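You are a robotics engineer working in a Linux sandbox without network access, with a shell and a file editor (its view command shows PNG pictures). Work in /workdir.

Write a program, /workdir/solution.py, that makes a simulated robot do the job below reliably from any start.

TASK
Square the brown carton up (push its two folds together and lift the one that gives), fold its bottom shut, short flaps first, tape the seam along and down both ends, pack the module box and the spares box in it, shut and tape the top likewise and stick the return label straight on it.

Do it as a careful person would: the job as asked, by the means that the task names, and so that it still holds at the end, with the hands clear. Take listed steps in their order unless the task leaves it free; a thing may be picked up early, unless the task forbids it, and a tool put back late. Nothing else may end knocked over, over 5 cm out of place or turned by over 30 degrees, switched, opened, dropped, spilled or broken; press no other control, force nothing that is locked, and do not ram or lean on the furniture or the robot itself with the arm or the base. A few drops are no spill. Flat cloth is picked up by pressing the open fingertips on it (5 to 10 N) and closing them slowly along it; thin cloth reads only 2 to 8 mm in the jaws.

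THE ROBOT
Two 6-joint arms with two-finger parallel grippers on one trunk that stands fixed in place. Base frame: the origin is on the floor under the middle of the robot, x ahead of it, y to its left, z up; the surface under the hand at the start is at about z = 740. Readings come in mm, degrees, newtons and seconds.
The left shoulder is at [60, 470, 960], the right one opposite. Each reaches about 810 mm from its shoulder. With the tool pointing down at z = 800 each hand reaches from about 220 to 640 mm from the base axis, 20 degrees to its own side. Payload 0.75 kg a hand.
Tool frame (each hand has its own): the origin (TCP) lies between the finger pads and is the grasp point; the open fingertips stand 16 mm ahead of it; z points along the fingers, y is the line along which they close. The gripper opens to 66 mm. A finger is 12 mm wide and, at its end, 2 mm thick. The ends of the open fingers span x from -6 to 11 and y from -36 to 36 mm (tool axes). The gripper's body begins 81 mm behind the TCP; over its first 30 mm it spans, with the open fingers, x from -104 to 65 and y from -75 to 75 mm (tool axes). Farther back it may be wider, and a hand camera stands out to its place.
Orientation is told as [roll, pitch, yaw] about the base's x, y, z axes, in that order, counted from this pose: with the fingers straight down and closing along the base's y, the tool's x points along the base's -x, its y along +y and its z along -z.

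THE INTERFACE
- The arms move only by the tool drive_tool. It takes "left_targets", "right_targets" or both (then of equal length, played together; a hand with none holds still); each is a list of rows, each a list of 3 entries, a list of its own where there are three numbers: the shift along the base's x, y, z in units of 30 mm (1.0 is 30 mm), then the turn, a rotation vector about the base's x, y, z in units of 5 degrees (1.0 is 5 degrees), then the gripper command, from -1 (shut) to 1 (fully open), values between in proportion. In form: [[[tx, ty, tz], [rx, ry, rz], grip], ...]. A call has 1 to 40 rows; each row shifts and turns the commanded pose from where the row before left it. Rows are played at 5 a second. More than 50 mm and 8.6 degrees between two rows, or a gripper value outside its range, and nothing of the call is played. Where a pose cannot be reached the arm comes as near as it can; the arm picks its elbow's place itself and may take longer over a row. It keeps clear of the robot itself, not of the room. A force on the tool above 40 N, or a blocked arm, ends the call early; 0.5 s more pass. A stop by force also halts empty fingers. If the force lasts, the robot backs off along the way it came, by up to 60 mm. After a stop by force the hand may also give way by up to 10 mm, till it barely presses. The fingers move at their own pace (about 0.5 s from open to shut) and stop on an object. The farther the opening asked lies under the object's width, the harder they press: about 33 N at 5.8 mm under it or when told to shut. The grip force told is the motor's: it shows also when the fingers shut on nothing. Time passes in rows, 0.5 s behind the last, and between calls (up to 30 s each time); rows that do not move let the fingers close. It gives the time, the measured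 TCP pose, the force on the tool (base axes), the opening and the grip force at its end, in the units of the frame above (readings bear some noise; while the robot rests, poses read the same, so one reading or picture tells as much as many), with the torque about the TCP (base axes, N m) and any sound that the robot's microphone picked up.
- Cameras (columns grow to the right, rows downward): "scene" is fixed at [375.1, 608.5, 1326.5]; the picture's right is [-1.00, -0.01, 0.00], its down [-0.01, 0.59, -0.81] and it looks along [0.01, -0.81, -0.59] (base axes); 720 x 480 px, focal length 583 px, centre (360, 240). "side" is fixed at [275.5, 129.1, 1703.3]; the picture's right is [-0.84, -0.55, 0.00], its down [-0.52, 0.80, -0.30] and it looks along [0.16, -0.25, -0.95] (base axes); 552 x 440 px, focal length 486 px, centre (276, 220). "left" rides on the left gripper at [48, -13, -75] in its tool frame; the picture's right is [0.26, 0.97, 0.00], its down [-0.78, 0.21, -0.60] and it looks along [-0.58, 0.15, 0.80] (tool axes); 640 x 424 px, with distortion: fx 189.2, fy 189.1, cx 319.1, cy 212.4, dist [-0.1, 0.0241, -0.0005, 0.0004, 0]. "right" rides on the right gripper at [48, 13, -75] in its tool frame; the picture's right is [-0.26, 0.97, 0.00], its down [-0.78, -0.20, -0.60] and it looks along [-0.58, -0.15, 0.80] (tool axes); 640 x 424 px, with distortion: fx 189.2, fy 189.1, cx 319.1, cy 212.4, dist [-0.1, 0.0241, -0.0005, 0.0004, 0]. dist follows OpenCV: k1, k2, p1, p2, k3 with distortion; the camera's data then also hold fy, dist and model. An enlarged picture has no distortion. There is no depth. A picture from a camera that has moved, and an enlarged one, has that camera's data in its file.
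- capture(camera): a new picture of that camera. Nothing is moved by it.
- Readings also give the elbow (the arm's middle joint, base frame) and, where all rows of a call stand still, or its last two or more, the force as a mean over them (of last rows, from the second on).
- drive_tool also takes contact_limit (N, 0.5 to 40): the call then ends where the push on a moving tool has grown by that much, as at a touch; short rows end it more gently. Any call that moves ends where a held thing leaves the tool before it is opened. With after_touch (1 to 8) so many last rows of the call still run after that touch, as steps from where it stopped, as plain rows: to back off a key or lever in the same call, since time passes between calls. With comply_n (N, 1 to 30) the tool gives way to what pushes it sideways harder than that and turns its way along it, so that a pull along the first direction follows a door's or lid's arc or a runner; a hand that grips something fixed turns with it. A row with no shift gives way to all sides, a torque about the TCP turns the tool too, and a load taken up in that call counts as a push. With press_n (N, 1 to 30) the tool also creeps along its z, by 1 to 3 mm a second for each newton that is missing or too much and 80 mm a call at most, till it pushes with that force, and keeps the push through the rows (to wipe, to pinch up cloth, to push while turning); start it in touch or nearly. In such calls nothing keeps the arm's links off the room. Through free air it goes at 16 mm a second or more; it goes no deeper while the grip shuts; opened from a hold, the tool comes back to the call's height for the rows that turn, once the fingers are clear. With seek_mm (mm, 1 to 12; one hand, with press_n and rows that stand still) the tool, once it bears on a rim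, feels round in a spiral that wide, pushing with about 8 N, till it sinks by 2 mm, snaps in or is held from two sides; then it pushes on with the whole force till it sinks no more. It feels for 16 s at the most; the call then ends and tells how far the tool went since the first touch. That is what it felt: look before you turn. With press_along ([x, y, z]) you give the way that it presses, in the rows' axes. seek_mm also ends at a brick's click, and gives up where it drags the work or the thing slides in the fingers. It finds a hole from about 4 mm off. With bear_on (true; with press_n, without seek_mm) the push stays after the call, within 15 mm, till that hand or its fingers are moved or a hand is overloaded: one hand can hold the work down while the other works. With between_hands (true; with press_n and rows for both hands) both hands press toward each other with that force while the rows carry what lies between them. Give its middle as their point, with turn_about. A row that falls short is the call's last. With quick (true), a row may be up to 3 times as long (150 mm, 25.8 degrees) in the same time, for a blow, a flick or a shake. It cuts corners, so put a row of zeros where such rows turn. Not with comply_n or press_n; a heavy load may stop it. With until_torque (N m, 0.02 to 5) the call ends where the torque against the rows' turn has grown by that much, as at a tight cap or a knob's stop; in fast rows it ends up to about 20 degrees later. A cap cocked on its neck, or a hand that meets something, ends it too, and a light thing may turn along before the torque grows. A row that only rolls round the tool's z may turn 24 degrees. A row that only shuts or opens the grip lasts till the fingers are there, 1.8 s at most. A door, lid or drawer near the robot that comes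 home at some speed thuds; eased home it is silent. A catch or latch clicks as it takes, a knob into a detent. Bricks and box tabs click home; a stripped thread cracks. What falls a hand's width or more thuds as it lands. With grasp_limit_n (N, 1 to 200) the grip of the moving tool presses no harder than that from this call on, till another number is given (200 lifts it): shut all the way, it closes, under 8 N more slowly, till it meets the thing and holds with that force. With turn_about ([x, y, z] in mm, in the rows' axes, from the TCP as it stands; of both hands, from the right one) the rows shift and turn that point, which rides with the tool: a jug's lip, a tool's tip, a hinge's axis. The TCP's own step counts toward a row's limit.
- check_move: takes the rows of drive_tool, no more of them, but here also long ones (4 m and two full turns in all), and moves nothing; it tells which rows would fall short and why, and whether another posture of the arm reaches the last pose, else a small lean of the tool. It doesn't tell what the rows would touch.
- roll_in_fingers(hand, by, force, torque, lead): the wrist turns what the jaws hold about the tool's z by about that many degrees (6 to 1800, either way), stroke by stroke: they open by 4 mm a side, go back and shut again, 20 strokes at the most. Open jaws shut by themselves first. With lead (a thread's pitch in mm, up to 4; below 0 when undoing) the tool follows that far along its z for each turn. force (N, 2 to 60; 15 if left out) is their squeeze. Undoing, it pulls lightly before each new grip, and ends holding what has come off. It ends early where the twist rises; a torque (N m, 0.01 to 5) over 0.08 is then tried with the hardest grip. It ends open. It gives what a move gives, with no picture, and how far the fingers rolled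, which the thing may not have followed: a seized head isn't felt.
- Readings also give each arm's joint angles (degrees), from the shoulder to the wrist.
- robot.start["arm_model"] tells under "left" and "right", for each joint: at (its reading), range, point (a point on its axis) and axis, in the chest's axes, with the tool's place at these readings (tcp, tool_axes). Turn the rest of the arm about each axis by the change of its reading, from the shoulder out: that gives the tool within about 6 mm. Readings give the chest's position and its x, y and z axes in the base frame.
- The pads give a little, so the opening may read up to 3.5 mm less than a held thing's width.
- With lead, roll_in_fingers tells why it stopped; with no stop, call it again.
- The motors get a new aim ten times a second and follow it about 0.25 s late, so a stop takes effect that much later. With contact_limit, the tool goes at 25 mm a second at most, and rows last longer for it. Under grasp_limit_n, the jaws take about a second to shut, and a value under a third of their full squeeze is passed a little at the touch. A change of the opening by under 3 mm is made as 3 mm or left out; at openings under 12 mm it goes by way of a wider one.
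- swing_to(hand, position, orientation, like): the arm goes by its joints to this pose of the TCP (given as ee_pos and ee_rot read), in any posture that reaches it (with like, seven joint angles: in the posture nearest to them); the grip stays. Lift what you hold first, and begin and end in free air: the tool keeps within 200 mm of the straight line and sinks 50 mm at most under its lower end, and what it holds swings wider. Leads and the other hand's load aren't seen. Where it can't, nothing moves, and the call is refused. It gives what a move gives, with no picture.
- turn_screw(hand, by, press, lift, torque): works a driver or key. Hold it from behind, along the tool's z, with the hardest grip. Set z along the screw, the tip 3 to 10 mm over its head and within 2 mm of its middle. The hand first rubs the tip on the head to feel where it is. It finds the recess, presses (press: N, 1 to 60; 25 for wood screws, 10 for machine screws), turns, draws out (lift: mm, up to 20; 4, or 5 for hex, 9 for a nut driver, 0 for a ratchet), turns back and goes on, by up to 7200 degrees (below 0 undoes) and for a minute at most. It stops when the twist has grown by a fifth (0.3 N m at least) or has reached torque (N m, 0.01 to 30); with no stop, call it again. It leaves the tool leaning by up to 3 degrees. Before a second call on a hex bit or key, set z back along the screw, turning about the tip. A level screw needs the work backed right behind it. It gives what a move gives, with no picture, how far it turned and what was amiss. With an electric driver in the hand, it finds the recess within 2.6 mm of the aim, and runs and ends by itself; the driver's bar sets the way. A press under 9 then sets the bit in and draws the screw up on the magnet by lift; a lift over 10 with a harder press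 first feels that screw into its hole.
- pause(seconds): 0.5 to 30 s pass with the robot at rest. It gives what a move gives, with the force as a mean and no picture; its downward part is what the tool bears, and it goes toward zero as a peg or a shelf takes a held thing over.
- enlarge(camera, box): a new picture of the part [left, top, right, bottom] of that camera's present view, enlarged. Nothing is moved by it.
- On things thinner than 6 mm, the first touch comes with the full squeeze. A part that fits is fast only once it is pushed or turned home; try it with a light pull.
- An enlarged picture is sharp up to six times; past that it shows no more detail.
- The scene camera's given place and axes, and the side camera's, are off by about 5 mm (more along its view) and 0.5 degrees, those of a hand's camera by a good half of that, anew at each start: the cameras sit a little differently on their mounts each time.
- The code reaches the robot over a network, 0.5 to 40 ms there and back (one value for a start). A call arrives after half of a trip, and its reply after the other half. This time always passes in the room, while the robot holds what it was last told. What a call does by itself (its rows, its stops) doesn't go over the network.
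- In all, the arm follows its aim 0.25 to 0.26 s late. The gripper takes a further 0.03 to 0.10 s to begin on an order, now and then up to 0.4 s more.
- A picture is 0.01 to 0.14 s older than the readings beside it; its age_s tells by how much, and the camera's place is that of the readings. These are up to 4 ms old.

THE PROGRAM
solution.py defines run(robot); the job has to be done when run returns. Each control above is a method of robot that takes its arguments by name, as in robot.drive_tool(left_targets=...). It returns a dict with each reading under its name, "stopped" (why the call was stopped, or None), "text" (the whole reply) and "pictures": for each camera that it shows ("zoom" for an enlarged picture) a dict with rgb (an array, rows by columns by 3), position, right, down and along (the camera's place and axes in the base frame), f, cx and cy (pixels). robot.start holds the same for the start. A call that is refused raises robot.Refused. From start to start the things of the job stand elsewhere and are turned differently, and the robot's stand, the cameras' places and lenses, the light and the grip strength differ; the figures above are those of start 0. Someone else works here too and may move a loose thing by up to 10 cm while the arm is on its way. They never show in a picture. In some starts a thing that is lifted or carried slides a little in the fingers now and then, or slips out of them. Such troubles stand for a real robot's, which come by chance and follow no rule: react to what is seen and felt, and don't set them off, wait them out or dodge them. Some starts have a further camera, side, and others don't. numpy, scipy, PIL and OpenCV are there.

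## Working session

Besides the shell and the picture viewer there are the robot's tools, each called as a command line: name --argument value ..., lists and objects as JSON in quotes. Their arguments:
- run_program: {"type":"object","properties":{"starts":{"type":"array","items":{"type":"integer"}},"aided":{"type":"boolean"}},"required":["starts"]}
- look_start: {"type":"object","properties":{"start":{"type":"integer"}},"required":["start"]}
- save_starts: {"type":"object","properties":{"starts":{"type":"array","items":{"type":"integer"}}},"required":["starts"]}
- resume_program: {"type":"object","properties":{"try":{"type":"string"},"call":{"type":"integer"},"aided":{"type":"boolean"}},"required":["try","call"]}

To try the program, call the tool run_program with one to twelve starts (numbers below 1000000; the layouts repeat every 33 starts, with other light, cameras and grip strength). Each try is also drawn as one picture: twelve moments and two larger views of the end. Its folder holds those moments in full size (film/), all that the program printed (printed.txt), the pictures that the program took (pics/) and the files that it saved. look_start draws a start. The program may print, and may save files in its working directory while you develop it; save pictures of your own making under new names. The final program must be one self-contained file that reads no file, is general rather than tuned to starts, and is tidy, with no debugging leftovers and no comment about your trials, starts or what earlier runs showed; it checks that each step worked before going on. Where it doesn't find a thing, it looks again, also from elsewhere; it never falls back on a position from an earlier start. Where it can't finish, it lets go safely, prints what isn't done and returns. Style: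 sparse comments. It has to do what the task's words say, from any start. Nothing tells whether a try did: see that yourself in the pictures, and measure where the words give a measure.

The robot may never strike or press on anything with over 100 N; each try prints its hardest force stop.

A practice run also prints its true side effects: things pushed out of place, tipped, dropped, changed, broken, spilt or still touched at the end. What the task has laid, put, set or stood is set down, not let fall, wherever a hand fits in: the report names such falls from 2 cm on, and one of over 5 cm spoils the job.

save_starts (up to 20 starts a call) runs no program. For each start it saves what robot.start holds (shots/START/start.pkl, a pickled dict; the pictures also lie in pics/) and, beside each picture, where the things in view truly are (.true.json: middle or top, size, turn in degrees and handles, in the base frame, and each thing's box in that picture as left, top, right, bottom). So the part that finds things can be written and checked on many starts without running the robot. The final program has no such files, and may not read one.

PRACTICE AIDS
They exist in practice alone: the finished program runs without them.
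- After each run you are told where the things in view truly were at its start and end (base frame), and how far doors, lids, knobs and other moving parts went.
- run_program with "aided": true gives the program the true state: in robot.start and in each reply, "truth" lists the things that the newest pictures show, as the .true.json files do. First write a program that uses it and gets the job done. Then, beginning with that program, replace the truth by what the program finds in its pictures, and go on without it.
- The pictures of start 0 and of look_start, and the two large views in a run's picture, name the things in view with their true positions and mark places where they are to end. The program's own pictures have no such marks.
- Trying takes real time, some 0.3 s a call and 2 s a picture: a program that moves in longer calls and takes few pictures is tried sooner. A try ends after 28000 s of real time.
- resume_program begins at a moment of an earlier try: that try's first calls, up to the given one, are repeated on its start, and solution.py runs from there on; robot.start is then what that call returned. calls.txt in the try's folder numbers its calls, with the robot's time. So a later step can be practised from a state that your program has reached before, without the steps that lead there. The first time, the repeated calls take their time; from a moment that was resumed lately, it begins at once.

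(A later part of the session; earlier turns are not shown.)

```bash
cd /workdir/dev; cat lib1.py
```

```text
import numpy as np, cv2, json, pickle, time
from scipy.spatial.transform import Rotation as Rot, Slerp
from scipy.optimize import least_squares
from scipy.ndimage import map_coordinates
A = np.array
HANDS = ('left', 'right')
TABLE = 740.0
DOWN = np.diag([-1.0, 1.0, -1.0])
EX, EY, EZ = np.eye(3)

def unit(v):
    v = np.asarray(v, float)
    return v / np.linalg.norm(v)
def rv(v):
    return Rot.from_rotvec(np.radians(np.asarray(v, float))).as_matrix()
def vr(R):
    return np.degrees(Rot.from_matrix(R).as_rotvec())
def rz(a): return rv([0, 0, a])
def ry(a): return rv([0, a, 0])
def rx(a): return rv([a, 0, 0])
def tf(p=(0, 0, 0), R=None):
    T = np.eye(4)
    T[:3, 3] = p
    if R is not None: T[:3, :3] = R
    return T
def inv(T): return tf(-T[:3, :3].T @ T[:3, 3], T[:3, :3].T)
def at(T, p): return np.asarray(p, float) @ T[:3, :3].T + T[:3, 3]
def wrap(a, period=360.0): return (a + period / 2) % period - period / 2
def axes(z, y):
    z = unit(z); y = unit(np.asarray(y, float) - z * np.dot(y, z))
    return np.column_stack([np.cross(y, z), y, z])
def blend(T0, T1, s):
    return tf(T0[:3, 3] + s * (T1[:3, 3] - T0[:3, 3]), rv(s * vr(T1[:3, :3] @ T0[:3, :3].T)) @ T0[:3, :3])
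def read_pose(r, h):
    return tf(r[h + '_ee_pos'], Rot.from_euler('xyz', r[h + '_ee_rot'], degrees=True).as_matrix() @ DOWN)

SH = {'left': A([60., 470, 960]), 'right': A([60., -470, 960])}
SG = {'left': -1, 'right': 1}
L1, L2, L3, A0 = np.hypot(300, 60), 300., 200., np.degrees(np.arctan2(60, 300))
LIM = A([[-175, 175], [-104, 70], [2, 178], [-175, 175], [-105, 126], [-175, 175]], float)
def chain(h, q):
    s = SG[h]
    R = rz(s * q[0]); P = [SH[h], SH[h]]; ax = [s * EZ, R[:, 1]]
    R = R @ ry(q[1]); e = SH[h] + R @ A([60., 0, 300]); P.append(e); ax.append(R[:, 1])
    R = R @ ry(q[2]); w = e + L2 * R[:, 2]; P.append(w); ax.append(s * R[:, 2])
    R = R @ rz(s * q[3]); P.append(w); ax.append(R[:, 1])
    R = R @ ry(q[4]); P.append(w); ax.append(s * R[:, 2])
    R = R @ rz(s * q[5])
    return tf(w + L3 * R[:, 2], R), A(P), A(ax)
def fk(h, q): return chain(h, q)[0]
def jac(h, q):
    T, P, ax = chain(h, q)
    return np.vstack([np.cross(ax, T[:3, 3] - P).T, ax.T])
def ik(h, T, flip=False):
    s = SG[h]
    w = T[:3, 3] - L3 * T[:3, 2] - SH[h]
    d = np.linalg.norm(w)
    if d > L1 + L2 - 0.5: return None
    hd = np.degrees(np.arctan2(w[1], w[0]))
    el = np.degrees(np.arctan2(np.hypot(w[0], w[1]), w[2]))
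    a = np.degrees(np.arccos((L1**2 + d**2 - L2**2) / (2 * L1 * d)))
    b = np.degrees(np.arccos((L1**2 + L2**2 - d**2) / (2 * L1 * L2)))
    q2 = el - a - A0; q3 = 180 - b + A0
    M = (rz(hd) @ ry(q2 + q3)).T @ T[:3, :3]
    q5 = np.degrees(np.arccos(np.clip(M[2, 2], -1, 1)))
    q4 = np.degrees(np.arctan2(M[1, 2], M[0, 2])); q6 = np.degrees(np.arctan2(M[2, 1], -M[2, 0]))
    if flip: q4, q5, q6 = wrap(q4 + 180), -q5, wrap(q6 + 180)
    return A([s * hd, q2, q3, s * q4, q5, s * q6])
def follow(h, T, q0):
    """The joint angles for T that lie nearest to q0."""
    q = ik(h, T)
    if q is None: return None
    both = [q, q * [1, 1, 1, 1, -1, 1] + [0, 0, 0, 180, 0, 180]]
    return min((q0 + wrap(c - q0) for c in both), key=lambda c: np.abs(c - q0).sum())
def joints(r, h): return np.delete(A(r[h + '_joint angles'], float), 2)
def margin(h, T, flip=False):
    q = ik(h, T, flip)
    if q is None: return -99
    return min(np.min(q - LIM[:, 0]), np.min(LIM[:, 1] - q), q[2] - A0 - 5)

class View:
    def __init__(s, p):
        s.rgb = p['rgb']; s.f = p['f']; s.fy = p.get('fy', p['f']); s.c = A([p['cx'], p['cy']], float)
        s.dist = p.get('dist')
        R = Rot.from_matrix(np.column_stack([p['right'], p['down'], p['along']])).as_matrix()
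        s.T = tf(p['position'], R)
    def project(s, X, T=None):
        T = s.T if T is None else T
        d = (np.asarray(X, float) - T[:3, 3]) @ T[:3, :3]
        x = d[..., :2] / np.maximum(d[..., 2:], 1e-3)
        if s.dist is not None:
            k1, k2, p1, p2, k3 = s.dist
            r2 = np.minimum((x**2).sum(-1, keepdims=True), 9.0); a, b = x[..., :1], x[..., 1:]
            x = x * (1 + r2 * (k1 + r2 * (k2 + r2 * k3))) + np.concatenate([2 * p1 * a * b + p2 * (r2 + 2 * a * a), p1 * (r2 + 2 * b * b) + 2 * p2 * a * b], -1)
        return x * [s.f, s.fy] + s.c
    def rays(s, uv, T=None):
        T = s.T if T is None else T
        uv = np.asarray(uv, float)
        x = (uv - s.c) / [s.f, s.fy]
        if s.dist is not None:
            x = cv2.undistortPointsIter(x.reshape(-1, 1, 2), np.eye(3), np.asarray(s.dist, float), None, None, (3, 30, 1e-8)).reshape(x.shape)
        return np.concatenate([x, np.ones_like(x[..., :1])], -1) @ T[:3, :3].T
    def on_plane(s, uv, z, T=None):
        T = s.T if T is None else T
        d = s.rays(uv, T)
        return T[:3, 3] + d * (z - T[2, 3]) / d[..., 2:]


def tool(p, head, tilt=0., roll=0.):
    """Fingertips at p, leaning so that they point toward heading `head`; roll turns about the fingers."""
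    R = rz(head) @ ry(-tilt) @ rz(roll) @ DOWN
    return tf(A(p, float) - 16 * R[:, 2], R)
def tip(T): return at(T, [0, 0, 16])


STIFF = np.radians([77, 265, 227, 45, 55, 20])
DRAG = A([0.15, 0.42, 0.4, 0.12, 0.12, 0.2])
def lead(h, q, push, load, point=(0, 0, 16)):
    """Joint offsets that make up for the arm's own sag, a carried load and a push at the fingertips."""
    T, P, ax = chain(h, q)
    def torque(p, F, n=6): return (ax * np.cross(p - P, F)).sum(1) * (np.arange(6) < n) / 1000
    return (torque(P[2], 3 * EZ, 2) + torque(P[3], 6.5 * EZ, 3) + torque(at(T, point), push) + torque(at(T, load[1]), load[0] * EZ)) / STIFF

class Bot:
    KEEP = ('cmd', 'raw', 'way', 'push', 'load', 'grip', 'n', 'dq', 'memo', 'point')
    def __init__(s, robot, dq=None, state=None):
        s.r = robot; s.last = robot.start; s.n = 0; s.log = []; s.memo = {}
        s.dq = dq or {h: np.zeros(6) for h in HANDS}
        s.cmd = {h: s.pose(h) for h in HANDS}
        s.raw = {h: tf(read_pose(s.last, h)[:3, 3] + [1, 0, 7.5], DOWN) for h in HANDS}
        s.way = {h: np.zeros(6) for h in HANDS}
        s.push = {h: np.zeros(3) for h in HANDS}
        s.load = {h: (0, np.zeros(3)) for h in HANDS}
        s.grip = {h: 1.0 for h in HANDS}
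        s.point = {h: A([0, 0, 16.]) for h in HANDS}
        s.out = open('log.txt', 'w'); s.truth = {}
        s.q = {h: joints(s.last, h) + s.dq[h] for h in HANDS}
        if state: s.__dict__.update(state)
    def say(s, *a):
        print(f'[{s.n}]', *a, file=s.out, flush=True)
    def pose(s, h):
        q = joints(s.last, h)
        return fk(h, q + s.dq[h]) @ inv(fk(h, q)) @ read_pose(s.last, h)
    def angles(s, h, T):
        q = follow(h, T, s.q[h])
        if q is None: raise ValueError(f'{h} cannot reach {tip(T).round()}')
        return q
    def force(s, h): return A(s.last[h + '_contact_force'])
    def width(s, h): return s.last[h + '_gripper_width']
    def call(s, name, **k):
        s.n += 1
        r = getattr(s.r, name)(**k)
        if 'left_ee_pos' in r: s.last = r
        return r
    def record(s, tag, r):
        s.log.append(dict(tag=tag, n=s.n, r=r, state=pickle.loads(pickle.dumps({k: getattr(s, k) for k in s.KEEP}))))
    def save(s): pickle.dump(s.log, open('log.pkl', 'wb'))
    def look(s, cam, tag='', box=None):
        r = s.call('capture', camera=cam) if box is None else s.call('enlarge', camera=cam, box=box)
        s.now = {t['name']: t for t in r.get('truth', [])}
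        s.truth.update(s.now)
        s.record(tag or cam, {**s.last, **r})
        v = View(list(r['pictures'].values())[0])
        if tag: cv2.imwrite(f'{s.n:03d}_{tag}.png', v.rgb[..., ::-1])
        return v
    def report(s):
        o = []
        for n, t in s.now.items():
            if n == 'brown carton': o.append(f"C{A(t['centre']).astype(int)} y{t['yaw']:.0f} t{t['tilt']}")
            elif 'carton' in n and 'now' in t and not ('wall' in n and 'back' in n): o.append(''.join(w[0] for w in n.split()[2:4]) + f"={t['now']:.0f}")
            elif "gun" in n or 'tape' in n: o.append(f"{n}{A(t['centre']).astype(int)} y{t.get('yaw')} t{t.get('tilt')}")
        s.say('TRUE', ' '.join(sorted(o)))
    def snap(s, tag, cam='scene', centre=None, size=220):
        box = None
        if centre is not None:
            v = s.fixed[cam]; u = v.project(centre); H, W = v.rgb.shape[:2]
            w = min(size * v.f / np.linalg.norm(A(centre) - v.T[:3, 3]), H / 2)
            u = np.clip(u, [w, w], [W - w, H - w])
            box = [int(u[0] - w), int(u[1] - w * H / W), int(u[0] + w), int(u[1] + w * H / W)]
        v = s.look(cam, tag, box); s.report()
        return v
    def go(s, left=None, right=None, gl=None, gr=None, fl=None, fr=None, step=30., turn=6., hold=0, rows=1, **k):
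        paths = {h: (p if isinstance(p, list) else [p]) for h, p in zip(HANDS, (left, right)) if p is not None}
        push = dict(s.push)
        for h, g, f in zip(HANDS, (gl, gr), (fl, fr)):
            if g is not None: s.grip[h] = g
            if f is not None: push[h] = A(f, float)
            if h not in paths and (g is not None or f is not None): paths[h] = [s.cmd[h]]
        m = max(len(p) for p in paths.values())
        paths = {h: [s.cmd[h]] + p + [p[-1]] * (m - len(p)) for h, p in paths.items()}
        seq = {h: [] for h in paths}
        for i in range(m):
            n = rows
            for p in paths.values():
                n = max(n, np.linalg.norm(p[i + 1][:3, 3] - p[i][:3, 3]) / step, np.linalg.norm(vr(p[i + 1][:3, :3] @ p[i][:3, :3].T)) / turn)
            n = int(np.ceil(n - 1e-6))
            for h, p in paths.items(): seq[h] += [blend(p[i], p[i + 1], (j + 1) / n) for j in range(n)]
        for h, p in seq.items():
            p = [(T, s.push[h] + (push[h] - s.push[h]) * (i + 1) / len(p)) for i, T in enumerate(p)]
            seq[h] = p + p[-1:] * hold
        for i in range(0, len(next(iter(seq.values()))), 36):
            out = {}
            for h in seq:
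                out[h] = []
                for T, F in seq[h][i:i + 36]:
                    q = s.angles(h, T)
                    if min((q - LIM[:, 0]).min(), (LIM[:, 1] - q).min()) < 1 or np.abs(q - s.q[h]).max() > 35: raise ValueError(f'LIMIT {h} {tip(T).round()} {s.q[h].round()} {q.round()}')
                    s.way[h] = np.clip(s.way[h] + (q - s.angles(h, s.cmd[h])) / 0.2, -1, 1)
                    out[h].append(fk(h, q - s.dq[h] + lead(h, q, F, s.load[h], s.point[h]) + DRAG * s.way[h]))
                    s.cmd[h] = T; s.push[h] = F; s.q[h] = q
            targets = {h + '_targets': [] for h in out}
            for Us in zip(*out.values()):
                d = {h: (U[:3, 3] - s.raw[h][:3, 3], vr(U[:3, :3] @ s.raw[h][:3, :3].T)) for h, U in zip(out, Us)}
                n = int(max(max(np.linalg.norm(a) / 49, np.linalg.norm(b) / 8.4) for a, b in d.values())) + 1
                for h, U in zip(out, Us):
                    targets[h + '_targets'] += [[(d[h][0] / 30 / n).tolist(), (d[h][1] / 5 / n).tolist(), float(s.grip[h])]] * n
                    s.raw[h] = U
            r = s.call('drive_tool', **targets, **k)
            extra = [f'{a}: {b}'[:150] for a, b in r.items() if not any(w in a for w in ('_ee_', 'contact_force', 'moment', 'gripper_width', 'grip_force', 'joint', 'elbow', 'chest', 'text', 'clock', 'truth', 'pictures', 'mean force', 'so far', 'stopped in')) and b is not None]
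            s.say(' | '.join(f"{h[0]} {tip(s.pose(h)).round(0)} e{(tip(s.pose(h)) - tip(s.cmd[h])).round(0)} {np.linalg.norm(vr(s.pose(h)[:3, :3] @ s.cmd[h][:3, :3].T)):.0f}d F{s.force(h).round(0)} w{r[h + '_gripper_width']}" for h in seq).replace('. ', ' ').replace('.]', ']').replace('  ', ' '), *extra)
            if r['stopped'] or 'out of reach' in r.get('text', ''):
                for h in seq: s.cmd[h] = s.pose(h); s.q[h] = joints(r, h) + s.dq[h]; s.raw[h] = fk(h, joints(r, h) + lead(h, s.q[h], np.zeros(3), s.load[h])); s.push[h] = np.zeros(3)
            for h in seq:
                q = follow(h, s.cmd[h], joints(r, h) + s.dq[h])
                if np.abs(q - s.q[h]).max() > 5: s.say('BRANCH', h, s.q[h].round(), q.round())
                s.q[h] = q
            s.record('go', r)
            if r['stopped']: break
        return r
    def hop(s, h, q):
        """A short move by the joints, for where the wrist passes its singular posture."""
        aim = q - s.dq[h] + lead(h, q, np.zeros(3), s.load[h]); T = fk(h, aim)
        r = s.call('swing_to', hand=h, position=T[:3, 3].tolist(), like=np.insert(aim, 2, 0).tolist(),
                   orientation=Rot.from_matrix(T[:3, :3] @ DOWN).as_euler('xyz', degrees=True).tolist())
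        s.raw[h], s.cmd[h], s.way[h] = T, fk(h, q), np.zeros(6)
        s.q[h] = follow(h, s.cmd[h], joints(r, h) + s.dq[h])
        s.say('hop', h, q.round(), joints(r, h).round(), r['stopped']); s.record('hop', r)
    def enter(s, floor=900., **ways):
        """Go to the first pose of each hand's way, above `floor`, in the wrist posture that suits all of it."""
        rest = {}
        for h, way in ways.items():
            m, flip = ease(h, way)
            if m < 2: raise ValueError(f'{h} cannot reach {m} {[tip(T).round() for T in way if ik(h, T) is None][:1]}')
            s.say('swing', h, round(m), ik(h, way[0], flip).round())
            Q = arc(h, s.q[h], ik(h, way[0], flip), floor)
            near = np.flatnonzero(np.abs(Q[:, 4]) < 12)
            if len(near):
                i, j = near[0], min(near[-1] + 1, len(Q) - 1)
                if i: s.go(**{h: [fk(h, q) for q in Q[:i]]})
                s.hop(h, Q[j]); Q = Q[j:]
            rest[h] = [fk(h, q) for q in Q]
        s.go(**rest)
    def settle(s, *hs, tol=1.0, n=3):
        for i in range(n):
            off = [h for h in hs if np.linalg.norm(tip(s.cmd[h]) - tip(s.pose(h))) > tol or np.linalg.norm(vr(s.pose(h)[:3, :3] @ s.cmd[h][:3, :3].T)) > tol]
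            if not off: break
            for h in off:
                e = s.angles(h, s.cmd[h]) - s.angles(h, s.pose(h))
                turn = (np.abs(e) > 0.12) & (np.abs(e) < 3)
                s.raw[h] = fk(h, s.angles(h, s.raw[h]) - e * np.where(turn & (e * s.way[h] < 0), 0.5, 1))
                s.way[h] = np.where(turn, np.sign(e), s.way[h])
            s.go(**{h: s.cmd[h] for h in off}, hold=1)
    def shift(s, h, d, **k):
        return s.go(**{h: tf(d) @ s.cmd[h]}, **k)
np.set_printoptions(suppress=True, linewidth=200)
DQ28 = {'left': A([-0.1, 0.6, -0.9, -0.6, 1.5, 1.5]), 'right': A([-0.5, -0.2, 0, 1.4, 0.4, 1.2])}
def run(robot):
    b = Bot(robot, DQ28, STATE)
    if not STATE: b.fixed = {c: View(p) for c, p in robot.start['pictures'].items()}
    try: main(b)
    finally: b.save()
STATE = None
def zoom(b, h, P, w, tag, v=None):
    v = v or b.look(h)
    u = v.project(P)
    return b.look(h, tag, [int(u[0] - w), int(u[1] - w * .66), int(u[0] + w), int(u[1] + w * .66)])
def eye(P, dist, head, tilt, roll=0.):
    """Tool pose whose camera sees P from `dist` away, looking toward `head` at `tilt` from the vertical."""
    R = rz(head) @ ry(-tilt) @ rz(roll) @ DOWN
    d = R[:, 2]
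    R = R @ ry(14)
    return tf(A(P, float) - dist * d - R @ A([48., 0, -75]), R)
def track(h, poses, q):
    """Joint angles along a list of poses, or None where one is out of reach."""
    out = []
    for T0, T1 in zip(poses[:1] + poses, poses):
        n = int(max(np.linalg.norm(T1[:3, 3] - T0[:3, 3]) / 30, np.linalg.norm(vr(T1[:3, :3] @ T0[:3, :3].T)) / 8)) + 1
        for i in range(n):
            q = follow(h, blend(T0, T1, (i + 1) / n), q)
            if q is None: return None
            out.append(q)
    return A(out)
def ease(h, poses):
    """(margin in degrees, flip) of the wrist posture that suits these poses best."""
    best = (-99., False)
    for flip in (False, True):
        q = ik(h, poses[0], flip)
        Q = None if q is None else track(h, poses, q)
        if Q is None: continue
        m = min((Q - LIM[:, 0]).min(), (LIM[:, 1] - Q).min(), Q[:, 2].min() - A0 - 5, 45 - np.abs(np.diff(Q, axis=0)).max(initial=0), 2 * np.abs(Q[:, 4]).min() - 8)
        best = max(best, (float(m), flip))
        if m > 10: break
    return best

def wrist(T): return at(T, [0, 0, -L3])
def lowest(T): return at(T, HULL)[:, 2].min()
HULL = A([[x, y, z] for x, y, z in ((0, 36, 16), (18, 75, -78), (-18, 75, -78), (65, 30, -65), (-104, 24, -95), (-104, 24, -140), (35, 35, -230), (-35, 35, -230)) for y in (y, -y)], float)
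def arc(h, q0, q1, floor):
    """Joint angles from q0 to q1: the wrist swings round the shoulder, clear of it and with the hand above `floor`."""
    polar = lambda w: A([np.hypot(w[0], w[1]), w[2]])
    w0, w1 = (polar(wrist(fk(h, q)) - SH[h]) for q in (q0, q1))
    n = int(max(np.abs(q1 - q0).max() / 4, np.linalg.norm(w1 - w0) / 25)) + 1
    def angles(s, more):
        w = w0 + s * (w1 - w0) + more
        w *= min(1, (L1 + L2 - 1) / np.linalg.norm(w))
        q = q0 + s * (q1 - q0)
        q[1:3] = ik(h, tf(SH[h] + [w[0], 0, w[1] + L3]))[1:3]
        return q
    def lack(q):
        P = at(fk(h, q), HULL)
        return np.maximum([150 - np.linalg.norm((P - SH[h])[:, :2], axis=1).min(), floor - P[:, 2].min()], 0)
    S = np.linspace(0, 1, n + 1); more = np.zeros((n + 1, 2))
    for _ in range(3): more += [lack(angles(s, m)) for s, m in zip(S, more)]
    rise = lambda s, m: [angles(s, m * k) for k in np.arange(0, 1, 25 / max(np.linalg.norm(m), 25))]
    return A(rise(0, more[0]) + [angles(s, m) for s, m in zip(S, more)] + rise(1, more[-1])[::-1])
```

```bash
cd /workdir/dev; cat job1.py gun0.py geo.py job0.py t_g.py t_g2.py t_h.py; cat tl.sh build.sh resume.py
```

```text
NAMES = {'brown carton': 'fw', **{f'brown carton {n} wall': n[0] + 'w' for n in ('left', 'right', 'back')},
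         **{f'brown carton {n} {e} flap': n[0] + e[0] for n in ('left', 'right', 'back', 'front') for e in ('top', 'bottom')}}
def base_of(B, a): return B @ tf([-70 * cd(a), 0, -3.5 - 70 * sd(a)])
def mid_of(C, a): return C @ tf([70 * cd(a), 0, 3.5 + 70 * sd(a)])
def see(b, tag='a', cam='side', size=260):
    b.snap(tag, cam, centre=b.memo['B'][:3, 3], size=size)
def true_pose(b, B=None, **k):
    """Frame at the middle of the tube, its angle and the flaps' angles."""
    if B is not None: b.memo['B'] = B
    see(b, **k); t = {NAMES[n]: v for n, v in b.now.items() if n in NAMES}; B = b.memo['B']
    a = ([t[n]['now'] for n in ('lw', 'rw') if n in t] + [180 - t[n]['now'] for n in ('bw',) if n in t] + [90])[0]
    f = {n: v['now'] for n, v in t.items() if n[1] != 'w'}
    pose = lambda x: tf(B[:3, 3] + x[:3], rv(x[3:]) @ B[:3, :3])
    def err(x):
        P = panels(base_of(pose(x), a), a, **f)
        return np.concatenate([P[n][0][:3, 3] - v['centre'] for n, v in t.items()] + [x * .01])
    s = least_squares(err, np.zeros(6)); B = pose(s.x); b.memo['B'] = B
    b.say('B', B[:3, 3].round(), 'X', B[:3, 0].round(2), 'Y', B[:3, 1].round(2), a, 'res', np.abs(s.fun).max().round(1))
    return B, a, f
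def yaw_of(C): return np.degrees(np.arctan2(C[1, 0], C[0, 0]))
def true_lying(b):
    B, a, f = true_pose(b); C = base_of(B, a)
    return tf([C[0, 3], C[1, 3], TABLE], rz(yaw_of(C))), a
corner = lambda a: A([100 + 140 * cd(a), 3.5 + 140 * sd(a)])
def pop(b, C):
    ex = C[:3, 0]; y = yaw_of(C)
    L = lambda x, z, t=30: tool(at(C, [x, 0, z]), y, t, 90)
    R = lambda x, z, t=35: tool(at(C, [x, 0, z]), y + 180, t, -90)
    b.go(left=L(-125, 100), right=R(265, 100), gl=-1, gr=-1)
    b.go(left=L(-108, 30), right=R(255, 25)); b.settle('left', 'right')
    b.go(left=L(-108, 0), right=R(250, 8.5), step=4, hold=1)
    b.go(fl=-8 * EZ, rows=3, hold=1)
    b.go(right=R(242, 8.5), step=4, hold=1); b.settle('right', tol=0.7)
    b.go(right=R(236, 8.5), step=4, hold=1)
    b.go(fl=6 * ex - 8 * EZ, fr=-6 * ex, rows=5, hold=1)
    b.go(right=R(233, 26), step=4, hold=1)
    for f in (12, 16, 20, 23, 26, 29, 32):
        b.go(fl=f * .7 * ex - 8 * EZ, fr=-f * ex, rows=3, hold=2)
        C, a = true_lying(b)
        if a > 5: break
    def notch(a, up):
        p = corner(a) + 2 * A([cd(a / 2), sd(a / 2)])
        return R(p[0], p[1] + up, np.interp(a, [0, 40, 80, 120], [35, 50, 50, 35]))
    def toward(a, f):
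        d = unit(corner(a) - [-100, 3.5]); return -f * (d[0] * ex + d[1] * EZ)
    xl = at(inv(C), tip(b.cmd['left']))[0]
    b.go(right=[notch(a, 6) for a in (15, 20)], fr=toward(20, 8), fl=5 * ex - 8 * EZ, step=8)
    b.go(right=[notch(a, 3) for a in range(25, 61, 5)], fr=toward(60, 3), fl=2 * ex - 6 * EZ, step=10, hold=1); true_lying(b)
    b.go(right=[notch(a, 0) for a in range(65, 91, 5)], left=[L(xl, 0, t) for t in np.linspace(30, 46, 6)], fr=toward(90, 3), step=10, hold=1)
    b.go(fr=-10 * EZ, rows=3, hold=1); true_lying(b)
    b.go(left=[L(-115, 8, 46), L(-125, 40, 40), L(-230, 200, 30)], fl=0 * EZ)
    b.go(right=[notch(a, 0) for a in range(95, 116, 5)], fr=-5 * EZ, step=10)
    b.go(right=[notch(a, 0) for a in range(120, 136, 5)], fr=-3 * EZ, step=8, hold=1); true_lying(b)
    b.go(right=[notch(a, 2) for a in range(130, 49, -5)], fr=0 * EZ, step=12)
    b.shift('right', 30 * ex + 30 * EZ); b.shift('right', 60 * EZ); true_lying(b)
def turn(b, mid, yaw, by, spot, high, y0=(0, 0), squeeze=6):
    """Take the carton between the hands by its end walls, give it a quarter turn and set it down with `mid` at spot/high."""
    def hands(p, yaw, psi, out):
        R = rz(yaw) @ rx(psi)
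        return [tf(p, R) @ tool([s * (105 + out), 0, 0], 90 + 90 * s, 48, 0) for s in (-1, 1)]
    def go(way, **k):
        l, r = zip(*[hands(*w) for w in way]); b.go(left=list(l), right=list(r), **k)
    ex = rz(yaw)[:, 0]; p0 = -by / 2; mid = A(mid, float)
    up = A([spot[0], spot[1], TABLE + 160]); y1 = spot[2]; end = A([up[0], up[1], TABLE + high])
    come = [(mid + [0, 0, 90], yaw, p0, 35), (mid, yaw, p0, 30)]
    over = [(up + (1 - s) * A([mid[0] - up[0], mid[1] - up[1], 0]), yaw + s * (y1 - yaw), p0 + s * by, 4) for s in np.linspace(0, 1, 13)]
    b.enter(**dict(zip(HANDS, map(list, zip(*[hands(*w) for w in come + [(mid, yaw, p0, 0)] + over + [(end, y1, -p0, 0)]])))))
    go(come[1:], gl=1, gr=1); b.settle(*HANDS); go([(mid, yaw, p0, 3)], step=4, hold=1); true_pose(b)
    b.go(fl=squeeze * ex, fr=-squeeze * ex, rows=4, hold=1); true_pose(b)
    ex = rz(y1)[:, 0]
    go(over[:1], step=15)
    go(over[1:], fl=squeeze * ex, fr=-squeeze * ex, hold=1)
    B = b.memo['B']; true_pose(b, tf(up, rv(by * ex) @ B[:3, :3]))
    go([(end, y1, -p0, 4)], step=10, hold=1)
    b.go(fl=0 * ex, fr=0 * ex, rows=3); go([(end, y1, -p0, 30)], step=8); go([(end + [0, 0, 110], y1, 0, 50)])
def stand(b, B, a, spot):
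    """Pinch the upper wall through the bottom end and stand the tube on its top flaps."""
    edge = tf([70 * cd(a), -120, 70 * sd(a) + 1.75])
    G = lambda d, pitch=0, off=0: edge @ tf(R=rx(-pitch)) @ tf([0, d - 16, off], axes(EY, EZ))
    E = tf([spot[0], spot[1], TABLE + 120], rz(spot[2]) @ rx(-90))
    lift = lambda T, z: tf([0, 0, z]) @ T
    over = [lift(blend(B, E, s), np.interp(s, [0, .3, .7, 1], [25, 60, 45, 15])) for s in np.linspace(0, 1, 11)]
    ways = [[T @ r for T in [lift(B @ G(-20, 18, 18), 60), B @ G(-12, 18, 18), B @ G(50, 18, 18), B @ G(88)] + [T @ G(88) for T in over + [E]]] for r in (tf(), tf(R=rz(180)))]
    way = max(ways, key=lambda w: ease('right', w)[0])
    b.enter(right=way, floor=890); b.go(right=way[1], gr=1, step=15); b.settle('right'); b.go(right=way[2:4], step=12, hold=1)
    b.go(gr=-1, rows=4); true_pose(b)
    b.load['right'] = (1.1, at(inv(way[3]), B[:3, 3]))
    b.go(right=way[4:-1], step=15, hold=1); true_pose(b, over[-1])
    b.load['right'] = (0, np.zeros(3))
    b.go(right=way[-1], step=5, hold=1); b.go(gr=-0.3, rows=4); b.shift('right', 115 * EZ, step=15)
def opening(B):
    """Frame in the upper opening of a standing carton, at the level of the long flaps' creases."""
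    return tf([B[0, 3], B[1, 3], B[2, 3] + 48], rz(yaw_of(B)))
def on_short(U, s, a, r=48, tilt=32):
    """Closed fingertips on the outer face of the short flap at end s, folded in by a."""
    return U @ tool([s * (101.75 - r * sd(a) + 3.5 * cd(a)), 0, -4 + r * cd(a) + 3.5 * sd(a)], 90 + 90 * s, tilt, 90 * -s)
def on_long(U, h, s, a, x=0, r=50, tilt=35, roll=0):
    """Closed fingertips on the outer face of the long flap at side s."""
    return U @ tool([x, s * (71.75 - r * sd(a) + 5 * cd(a)), r * cd(a) + 4 * sd(a)], 90 + 90 * SG[h], tilt, roll)
def arc_at(a, r, off=3.5):
    """(inward, up) from a crease to a point over the outer face of its flap, folded in by a."""
    return r * sd(a) - off * cd(a), r * cd(a) + off * sd(a)
up = lambda T, z: tf([0, 0, z]) @ T
def apart(Tl, Tr, wl=0, wr=66):
    from scipy.spatial import cKDTree
    return cKDTree(at(Tl, np.vstack([BODY, fingers(wl)]))).query(at(Tr, np.vstack([BODY, fingers(wr)])))[0].min()

def fold(b, U):
    ex, ey = U[:3, 0], U[:3, 1]
    def R(a, r=55):
        i, z = arc_at(a, r); return U @ tf([101.75 - i - 33, -3, z - 4 + 16], axes(-EZ, -EX))
    def L(a):
        i, z = arc_at(a, np.interp(a, [60, 105], [55, 38])); return U @ tool([-101.75 + i - 2, -38, z - 4], 0, np.interp(a, [0, 90], [35, 42]), 90)
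    mid = U @ tf([0, -3, -30 + 16], axes(-EZ, -EX))
    b.go(gl=-1, gr=1); b.enter(floor=U[2, 3] + 82, left=[up(L(-15), 70), L(-15), L(105)], right=[up(R(-12), 50), R(-12), mid])
    b.say('HIT', [round(apart(L(a), T)) for a, T in ((60, R(60)), (105, R(105)), (105, mid))])
    b.go(left=L(-15), right=R(-12)); b.go(left=L(0), right=R(0), step=8)
    b.go(left=L(15), right=R(15), fl=4 * ex, fr=-4 * ex, step=5)
    b.go(left=[L(a) for a in range(30, 106, 15)], right=[R(a) for a in np.linspace(30, 108, 6)], fl=-5 * EZ, fr=-4 * EZ, step=10)
    b.go(right=mid, step=6, hold=1); B, _, _ = true_pose(b); U = opening(B)
    def N(a, back=0): return U @ tf([0, 71.75, 0], rx(a)) @ tool([-78, 0, 45], 0, 45, 0) @ tf([0, 0, -back])
    b.go(left=[L(60), up(L(0), 45)], fl=0 * EZ, fr=-7 * EZ); b.enter(floor=U[2, 3] + 20, left=[up(N(0, 60), 10), N(0), N(25), N(50)])
    b.say('HIT', [round(apart(N(a), mid, 30)) for a in (0, 25, 50)])
    b.go(gl=0.1, rows=2); b.go(left=N(0), step=15, hold=1); b.go(gl=-1, rows=4); true_pose(b)
    b.go(left=[N(a) for a in range(5, 51, 5)], fl=-7 * EZ, hold=1); true_pose(b)
    b.go(right=up(mid, 110), fr=0 * EZ, step=15)
def fold2(b):
    z = b.memo['B'][2, 3]; B, _, _ = true_pose(b); B[2, 3] = z; U = opening(B); ex, ey = U[:3, 0], U[:3, 1]
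    def F(a):
        i, z = arc_at(a, np.interp(a, [30, 90], [58, 42])); return U @ tool([10, -71.75 + i - np.interp(a, [0, 30], [7, 2]), z], 150, 25, 180)
    b.go(gr=-1); b.enter(floor=U[2, 3] + 82, right=[up(F(-15), 50), F(-15), F(90)]); b.go(right=F(-15))
    b.go(right=F(0), step=8); b.go(right=F(15), fl=-4 * ey - 7 * EZ, fr=5 * ey, step=5)
    N = lambda a: U @ tf([0, 71.75, 0], rx(a)) @ tool([-78, 0, 45], 0, 45, 0)
    b.go(right=[F(a) for a in range(30, 91, 10)], left=[N(a) for a in (50, 48, 42, 36, 30, 25, 25)], fl=0 * EZ, fr=-10 * EZ, step=8, hold=1); true_pose(b)
    def H(a):
        i, z = arc_at(a, np.interp(a, [30, 90], [58, 38.5])); return U @ tool([-55, 71.75 - i - 33, z + 2], 0, 40, 0)
    b.say('HIT', [round(apart(H(a), F(90), 66, 0)) for a in (20, 50, 90)])
    b.go(gl=1, rows=3)
    b.go(left=H(20)); true_pose(b)
    b.go(left=[H(a) for a in range(30, 91, 10)], fl=-14 * EZ, step=8, hold=1); true_pose(b)
    b.go(right=up(b.cmd['right'], 100), fr=0 * EZ); true_pose(b)

ROLLER = A([141.5, -51, 0])
def gun_pose(p, head, lean):
    R = rz(head) @ ry(-lean) @ np.column_stack([-EZ, -EX, np.cross(-EZ, -EX)])
    return tf(A(p, float) - R @ ROLLER, R)
def gun_in_hand(b):
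    if 'blue tape gun' not in b.truth: return inv(GRIP)
    t = b.truth['blue tape gun']; Ti = inv(b.pose('right'))
    c, h = at(Ti, t['centre']), at(Ti, t['handles'][0])
    G0 = inv(GRIP); d = (c - h) @ G0[:3, :3]
    a = np.degrees(np.arctan2(d[2], d[0]))
    G = tf(c, G0[:3, :3] @ ry(-a))
    b.say('in hand', round(a, 1), at(inv(G), [0, 0, 0]).round(0), 'handle miss', (at(G, [-93, -16, 0]) - h).round(1))
    return G
GRIP = tf([-44, -16, -3], ry(-43) @ rz(180) @ DOWN)
def pick_gun(b, G):
    T = G @ GRIP
    b.enter(floor=1000, right=[up(T, 120), T]); b.go(right=tf([-10, 0, 45]) @ T, gr=0.5)
    b.settle('right')
    b.go(right=T, step=10, hold=1); b.settle('right')
    b.go(gr=-1, hold=4)
    b.load['right'] = (4.5, at(inv(T) @ G, [30, 0, 0]))
    b.shift('right', [0, 0, 150], step=15, hold=2)
    b.look('right'); b.report()
    return gun_in_hand(b)
def put_gun(b, G):
    T = G @ GRIP
    b.enter(floor=1000, right=[up(T, 150), T]); b.go(right=up(T, 35))
    b.load['right'] = (0, np.zeros(3)); b.point['right'] = A([0, 0, 16.])
    b.go(right=up(T, 1), step=5, hold=1); b.go(gr=0.5, rows=4); b.go(right=[tf([-10, 0, 45]) @ T, up(T, 150)], step=15)

def sd(a): return np.sin(np.radians(a))
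def cd(a): return np.cos(np.radians(a))
def grid(x, y, z, step=9.):
    g = [np.linspace(a, b, int(np.ceil((b - a) / step)) + 1) for a, b in (x, y, z)]
    P = np.stack(np.meshgrid(*g), -1).reshape(-1, 3)
    return P[((P == P.min(0)) | (P == P.max(0))).sum(1) >= 1]
BODY = np.vstack([grid((-18, 18), (-73, 73), (-110, -78), 12), grid((30, 65), (-30, 30), (-110, -65), 15), grid((-104, -18), (-24, 24), (-140, -95), 16), grid((-30, 30), (-30, 30), (-230, -110), 30)])
def fingers(w, first=0):
    return A([[x, s * (w / 2 + t), z] for z in np.arange(16 - first, -70, -8.) for s in (-1, 1) for t in (0, 2 + 0.445 * min(16 - z, 70)) for x in (-3 - (16 - z) * .15, 9 + (16 - z) * .1)])
def gap(P, T, half):
    """Signed distance of points to a box."""
    d = np.abs(at(inv(T), P)) - half
    return np.linalg.norm(np.maximum(d, 0), axis=-1) + np.minimum(d.max(-1), 0)
def panels(C, a=90., **f):
    """Walls and flaps of the carton lying on its front wall; C is the middle of that wall's outer face."""
    out = {}
    c = [A([-100, 0, 3.5]), A([100, 0, 3.5])]; c += [c[1] + 140 * A([cd(a), 0, sd(a)]), c[0] + 140 * A([cd(a), 0, sd(a)])]
    for i, n in enumerate('frbl'):
        p, q = c[i], c[(i + 1) % 4]; u = unit(q - p); m = np.cross(u, EY); L = np.linalg.norm(q - p); H = 44 if i % 2 else 48
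        W = C @ tf((p + q) / 2 - 1.75 * m, np.column_stack([u, EY, m]))
        out[n + 'w'] = (W, A([L / 2, H, 1.75]))
        for e, s in (('b', -1), ('t', 1)):
            out[n + e] = (W @ tf([0, s * H, 0], rx(s * f.get(n + e, 0))) @ tf([0, s * 36, 0]), A([L / 2 - 3, 36, 1.75]))
    return out
def worst(P, boxes):
    return min((round(float(gap(P, *v).min())), n) for n, v in boxes.items())

def see(b, C=None, tag='a'):
    b.snap(tag, 'side', centre=at(b.memo['C'] if C is None else C, [30, 0, 60]), size=260)
def true_lying(b):
    """Frame on the bench under the front wall, from whichever walls are in view."""
    see(b); t = b.now
    a = [t[n]['now'] for n in ('brown carton left wall', 'brown carton right wall') if n in t][0]
    w = t['brown carton back wall']; ey = -A(w['axis']); ey[2] = 0
    ey = unit(ey); ex = np.cross(ey, EZ)
    p = A(w['centre']) - 140 * cd(a) * ex
    if 'brown carton' in t: p = A(t['brown carton']['centre'])
    C = tf([p[0], p[1], TABLE], np.column_stack([ex, ey, EZ])); b.memo['C'] = C
    return C, a
def yaw_of(C): return np.degrees(np.arctan2(C[1, 0], C[0, 0]))
def drag(b, C, G):
    L = lambda C, z: tool(at(C, [-30, 0, z]), yaw_of(C) + 20, 30, 0)
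    R = lambda C, z: tool(at(C, [170, 0, z]), yaw_of(C) + 170, 15, 0)
    b.go(left=L(C, 120), right=R(C, 120), gl=-1, gr=-1)
    b.go(left=L(C, 22), right=R(C, 25)); b.go(left=L(C, 9), right=R(C, 12), step=6)
    b.go(fl=-7 * EZ, fr=-7 * EZ, rows=2)
    way = [blend(C, G, s) for s in np.linspace(0, 1, 6)[1:]]
    b.go(left=[L(c, 9) for c in way], right=[R(c, 12) for c in way], step=12, hold=1)
    b.go(left=L(G, 100), right=R(G, 100), fl=0 * EZ, fr=0 * EZ)
corner = lambda a: A([100 + 140 * cd(a), 3.5 + 140 * sd(a)])
def pop(b, C):
    ex = C[:3, 0]; y = yaw_of(C)
    L = lambda x, z, t=30: tool(at(C, [x, 0, z]), y, t, 90)
    R = lambda x, z, t=35: tool(at(C, [x, 0, z]), y + 180, t, -90)
    b.go(left=L(-125, 100), right=R(265, 100), gl=-1, gr=-1)
    b.go(left=L(-108, 20), right=R(255, 25)); b.settle('left', 'right')
    b.go(left=L(-108, 0), right=R(250, 8.5), step=4, hold=1)
    b.go(fl=-8 * EZ, rows=3, hold=1)
    b.go(right=R(242, 8.5), step=4, hold=1); b.settle('right', tol=0.7)
    b.go(right=R(236, 8.5), step=4, hold=1)
    b.go(fl=6 * ex - 8 * EZ, fr=-6 * ex, rows=5, hold=1)
    b.go(right=R(233, 26), step=4, hold=1)
    for f in (12, 16, 20, 23, 26, 29, 32):
        b.go(fl=f * .7 * ex - 8 * EZ, fr=-f * ex, rows=3, hold=2)
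        C, a = true_lying(b)
        if a > 5: break
    def notch(a, up):
        p = corner(a) + 2 * A([cd(a / 2), sd(a / 2)])
        return R(p[0], p[1] + up, 35 + min(a, 40) * 15 / 40)
    def toward(a, f):
        d = unit(corner(a) - [-100, 3.5]); return -f * (d[0] * ex + d[1] * EZ)
    b.go(right=[notch(a, 6) for a in (15, 20)], fr=toward(20, 8), fl=5 * ex - 8 * EZ, step=8)
    b.go(right=[notch(a, 3) for a in range(25, 71, 5)], fr=toward(60, 3), fl=2 * ex - 6 * EZ, step=10, hold=1); see(b)
    b.go(right=[tf(0.3 * (70 - a) * ex) @ notch(a, 0) for a in range(65, 19, -5)], fr=0 * EZ, fl=-6 * EZ, step=12)
    b.shift('right', 25 * ex, gr=1)
def square(b):
    C, a0 = true_lying(b); ex = C[:3, 0]; y = yaw_of(C)
    L = lambda x, z, t=30: tool(at(C, [x, 0, z]), y, t, 90)
    def vee(a, s, out=0):
        t = np.interp(a, [50, 90], [52, 35])
        u = max(a, 90 - t)
        p = corner(a) - s * A([cd(u), sd(u)]) + (3.5 + out) * A([sd(u), -cd(u)]) + 33 * A([-cd(t), sd(t)])
        return tool(at(C, [p[0], 0, p[1]]), y + 180, t, -90)
    b.go(right=[vee(a0, -10, 12), vee(a0, 22, 10)], step=10)
    xl = at(inv(C), tip(b.cmd['left']))[0]
    b.go(right=[vee(a, 22) for a in np.linspace(a0, 60, 8)], step=12)
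    b.go(right=[vee(a, 24) for a in np.linspace(65, 90, 6)], left=[L(xl, 0, t) for t in np.linspace(30, 43, 6)], step=10, hold=1)
    C, a = true_lying(b)
    b.go(right=vee(90, 35), step=5); b.go(fr=-14 * EZ, rows=4, hold=1); see(b)
    b.go(left=[L(-115, 8, 43), L(-125, 20, 40), L(-170, 110, 40)], fl=0 * EZ)
def wedge(b):
    C, a = true_lying(b); ex = C[:3, 0]; y = yaw_of(C)
    b.shift('right', 140 * cd(a) * -ex, step=3, hold=1); C, a = true_lying(b)
    def F(a, z=45):
        r = np.interp(a, [80, 120], [52, 40])
        return tool(at(C, [-101.75 + r * sd(a) - 5 * cd(a), -44 - r * cd(a) - 5 * sd(a), z]), y + np.interp(a, [0, 120], [20, 50]), 62, 0)
    b.swing('left', tf([0, 50, 40]) @ F(-10), True); b.go(left=F(-10)); b.settle('left')
    for lo, hi in ((0, 60), (70, 90), (100, 125)):
        b.go(left=[F(a) for a in np.linspace(lo, hi, 5)], step=10, hold=1); see(b)
def main(b):
    B, a, f = true_pose(b); fold(b, opening(B)); fold2(b)
    B, _, _ = true_pose(b); U = opening(B); ex = U[:3, 0]
    b.go(right=tf([0, -120, 30]) @ b.cmd['right'])
    H = b.memo['H'] = pick_gun(b, tf([513, -564, 769], rz(6)))
    b.point['right'] = at(H, ROLLER)
    T = lambda X, z, lean: U @ gun_pose([X, 0, z], 180, lean) @ inv(H)
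    def see(X, z=0):
        b.snap('s', 'scene', centre=at(U, [X, 0, z]), size=130)
        b.say('roller', at(inv(U) @ b.pose('right') @ H, ROLLER).round(1), b.last['right_moment'])
    b.enter(floor=950, right=[T(150, 0, 25), T(116, -45, 35), T(116, 14, 30), T(0, 14, 0), T(-112, 14, -45), T(-116, -45, -55), T(-116, -45, -25)])
    b.go(right=T(132, -45, 35)); b.settle('right')
    b.go(right=T(115.5, -45, 35), step=5); b.go(fr=-6 * ex, fl=4 * ex - 14 * EZ, rows=4, hold=1)
    b.go(right=T(115.5, -2, 35), step=6); b.go(right=T(112, 22, 33), fr=-4 * ex, fl=-14 * EZ, step=4)
    b.go(right=T(75, 20, 25), fr=-2 * ex, step=6); see(80); b.go(right=T(65, 15.5, 20), fr=-2 * ex - 5 * EZ, rows=3)
    b.go(right=T(25, 15.5, 10), step=8, hold=1); see(30)
    S = lambda z: U @ tool([-70, 55, z], -50, 45, 0)
    b.go(left=up(b.cmd['left'], 30), fl=0 * EZ, step=10); b.go(left=S(35), gl=0)
    b.go(left=S(3.5), step=8); b.go(fl=-16 * EZ, rows=3, hold=1); see(0)
    b.go(right=[T(-50, 15.5, -20), T(-95, 15.5, -45)], step=8, hold=1); see(-80)
    b.go(right=[T(-112, 14, -50), T(-121, 3, -55), T(-120, -8, -55)], fr=0 * EZ, step=5); see(-100)
    b.go(right=T(-115.5, -10, -55), fr=5 * ex, fl=-4 * ex - 16 * EZ, rows=4, hold=1); see(-100)
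    b.go(right=T(-115.5, -45, -55), step=5, hold=1); see(-100, -30)
    for l in (-45, -35, -25):
        b.go(right=T(-115.5, -45, l), turn=3, hold=1); see(-100, -30)

def main(b):
    b.look('left'); H = gun_in_hand(b)
    P = lambda s, z: A([365 - s, -131, z])
    Tg = lambda s, z, lean: gun_pose(P(s, z), 180, lean) @ inv(H)
    def see(s):
        zoom(b, 'left', P(s, 760), 70, 'g'); H = gun_in_hand(b); b.say('roller', at(b.pose('right') @ H, ROLLER).round(1), [n for n in b.now if 'carton' not in n])
    b.go(left=eye(P(10, 760), 230, -90, 50), gl=1)
    b.swing('right', Tg(0, 850, 20), True)
    b.go(right=Tg(0, 790, 50)); b.settle('right')
    b.go(right=Tg(0, 762, 50), step=5); see(20)
    b.go(right=Tg(0, 762, 58), fr=[0, 0, -8], rows=4, hold=2); see(20)
    b.go(right=Tg(20, 762, 50), step=3); see(20)
    b.go(right=Tg(45, 762, 30), step=5); see(20)
    b.go(right=Tg(-20, 762, 20), step=5); see(0)
    b.go(right=Tg(-30, 795, 20), fr=[0, 0, 0], step=10); see(0)
def main(b):
    B, _, _ = true_pose(b); U = opening(B); ex = U[:3, 0]; H = b.memo['H']
    T = lambda X, z, lean: U @ gun_pose([X, 0, z], 180, lean) @ inv(H)
    def see(X=-110, z=-20):
        b.say('roller', at(inv(U) @ b.pose('right') @ H, ROLLER).round(1), b.last['right_moment'])
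    b.go(fl=-3 * ex - 16 * EZ, rows=2)
    b.go(right=T(-124, -20, -58), fr=0 * ex, step=5, rows=2, hold=1)
    b.go(right=T(-115.5, -20, -58), fr=6 * ex, rows=4, hold=1); see()
    b.go(right=T(-115.5, -40, -58), step=4, hold=1); see()
    b.go(right=T(-115.5, -60, -58), step=4, hold=1); see()
    b.go(right=T(-115.5, -60, -30), turn=3, hold=1); see()
    b.go(right=T(-140, -60, -35), fr=0 * ex, fl=-10 * EZ, step=8); zoom(b, 'left', at(U, [-108, 0, -30]), 70, 's')
    b.go(right=[T(-140, 50, -25), T(0, 70, 0)]); b.go(right=tf([0, -150, 0]) @ b.cmd['right'])
    put_gun(b, tf([513, -564, 769], rz(6))); b.look('right'); b.report()
    b.go(left=up(b.cmd['left'], 15), fl=0 * EZ, step=5); b.go(left=up(b.cmd['left'], 45), gl=1)
    b.enter(floor=930, left=[U @ eye([-103, 0, -20], 200, 0, 60)])
    v = b.look('left'); zoom(b, 'left', at(U, [-103, 0, -30]), 90, 's', v); b.look('scene', 's')
    B, _, _ = true_pose(b); U = opening(B)
    turn(b, at(U, [0, 0, -55]), yaw_of(U), -90, (390, -160, -85), 73.5); true_pose(b)
#!/bin/bash
# usage: tl.sh from_call [cols scale glob] : compact log from that call on
TAIL=400 ./see.sh ${2:-4} ${3:-0.5} "${4:-*_s.png}" | awk -v n=$1 '{m=$1; gsub(/[][]/,"",m); if (m+0>=n) print}' | grep -v " B \[" | sed -E 's/ (lt|rt|rw)=[-0-9]*//g; s/blue tape //; s/\[ /[/g; s/  +/ /g' | cut -c1-${W:-170}
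#!/bin/bash
cd /workdir/dev; cat "$@" > /workdir/solution.py; python3 -m py_compile /workdir/solution.py
# usage: resume.py run call  -> writes state.py
import sys,pickle,base64,numpy as np
run,n=sys.argv[1],int(sys.argv[2])
L=pickle.load(open(f'/workdir/runs/{run}/log.pkl','rb'))
e=[e for e in L if e['n']<=n][-1]; st=dict(e['state']); st['n']=n
start=int(run.split('start')[1])
d=pickle.load(open(f'/workdir/shots/{start}/start.pkl','rb'))
fx={c:{k:(v if k!='rgb' else v.shape) for k,v in p.items()} for c,p in d['pictures'].items()}
open('/workdir/dev/state.py','w').write(f"\nimport base64\nSTATE = pickle.loads(base64.b64decode({base64.b64encode(pickle.dumps(st))!r}))\nSTATE['fixed'] = {{c: View({{**p, 'rgb': np.zeros(p['rgb'], np.uint8)}}) for c, p in pickle.loads(base64.b64decode({base64.b64encode(pickle.dumps(fx))!r})).items()}}\n")
```

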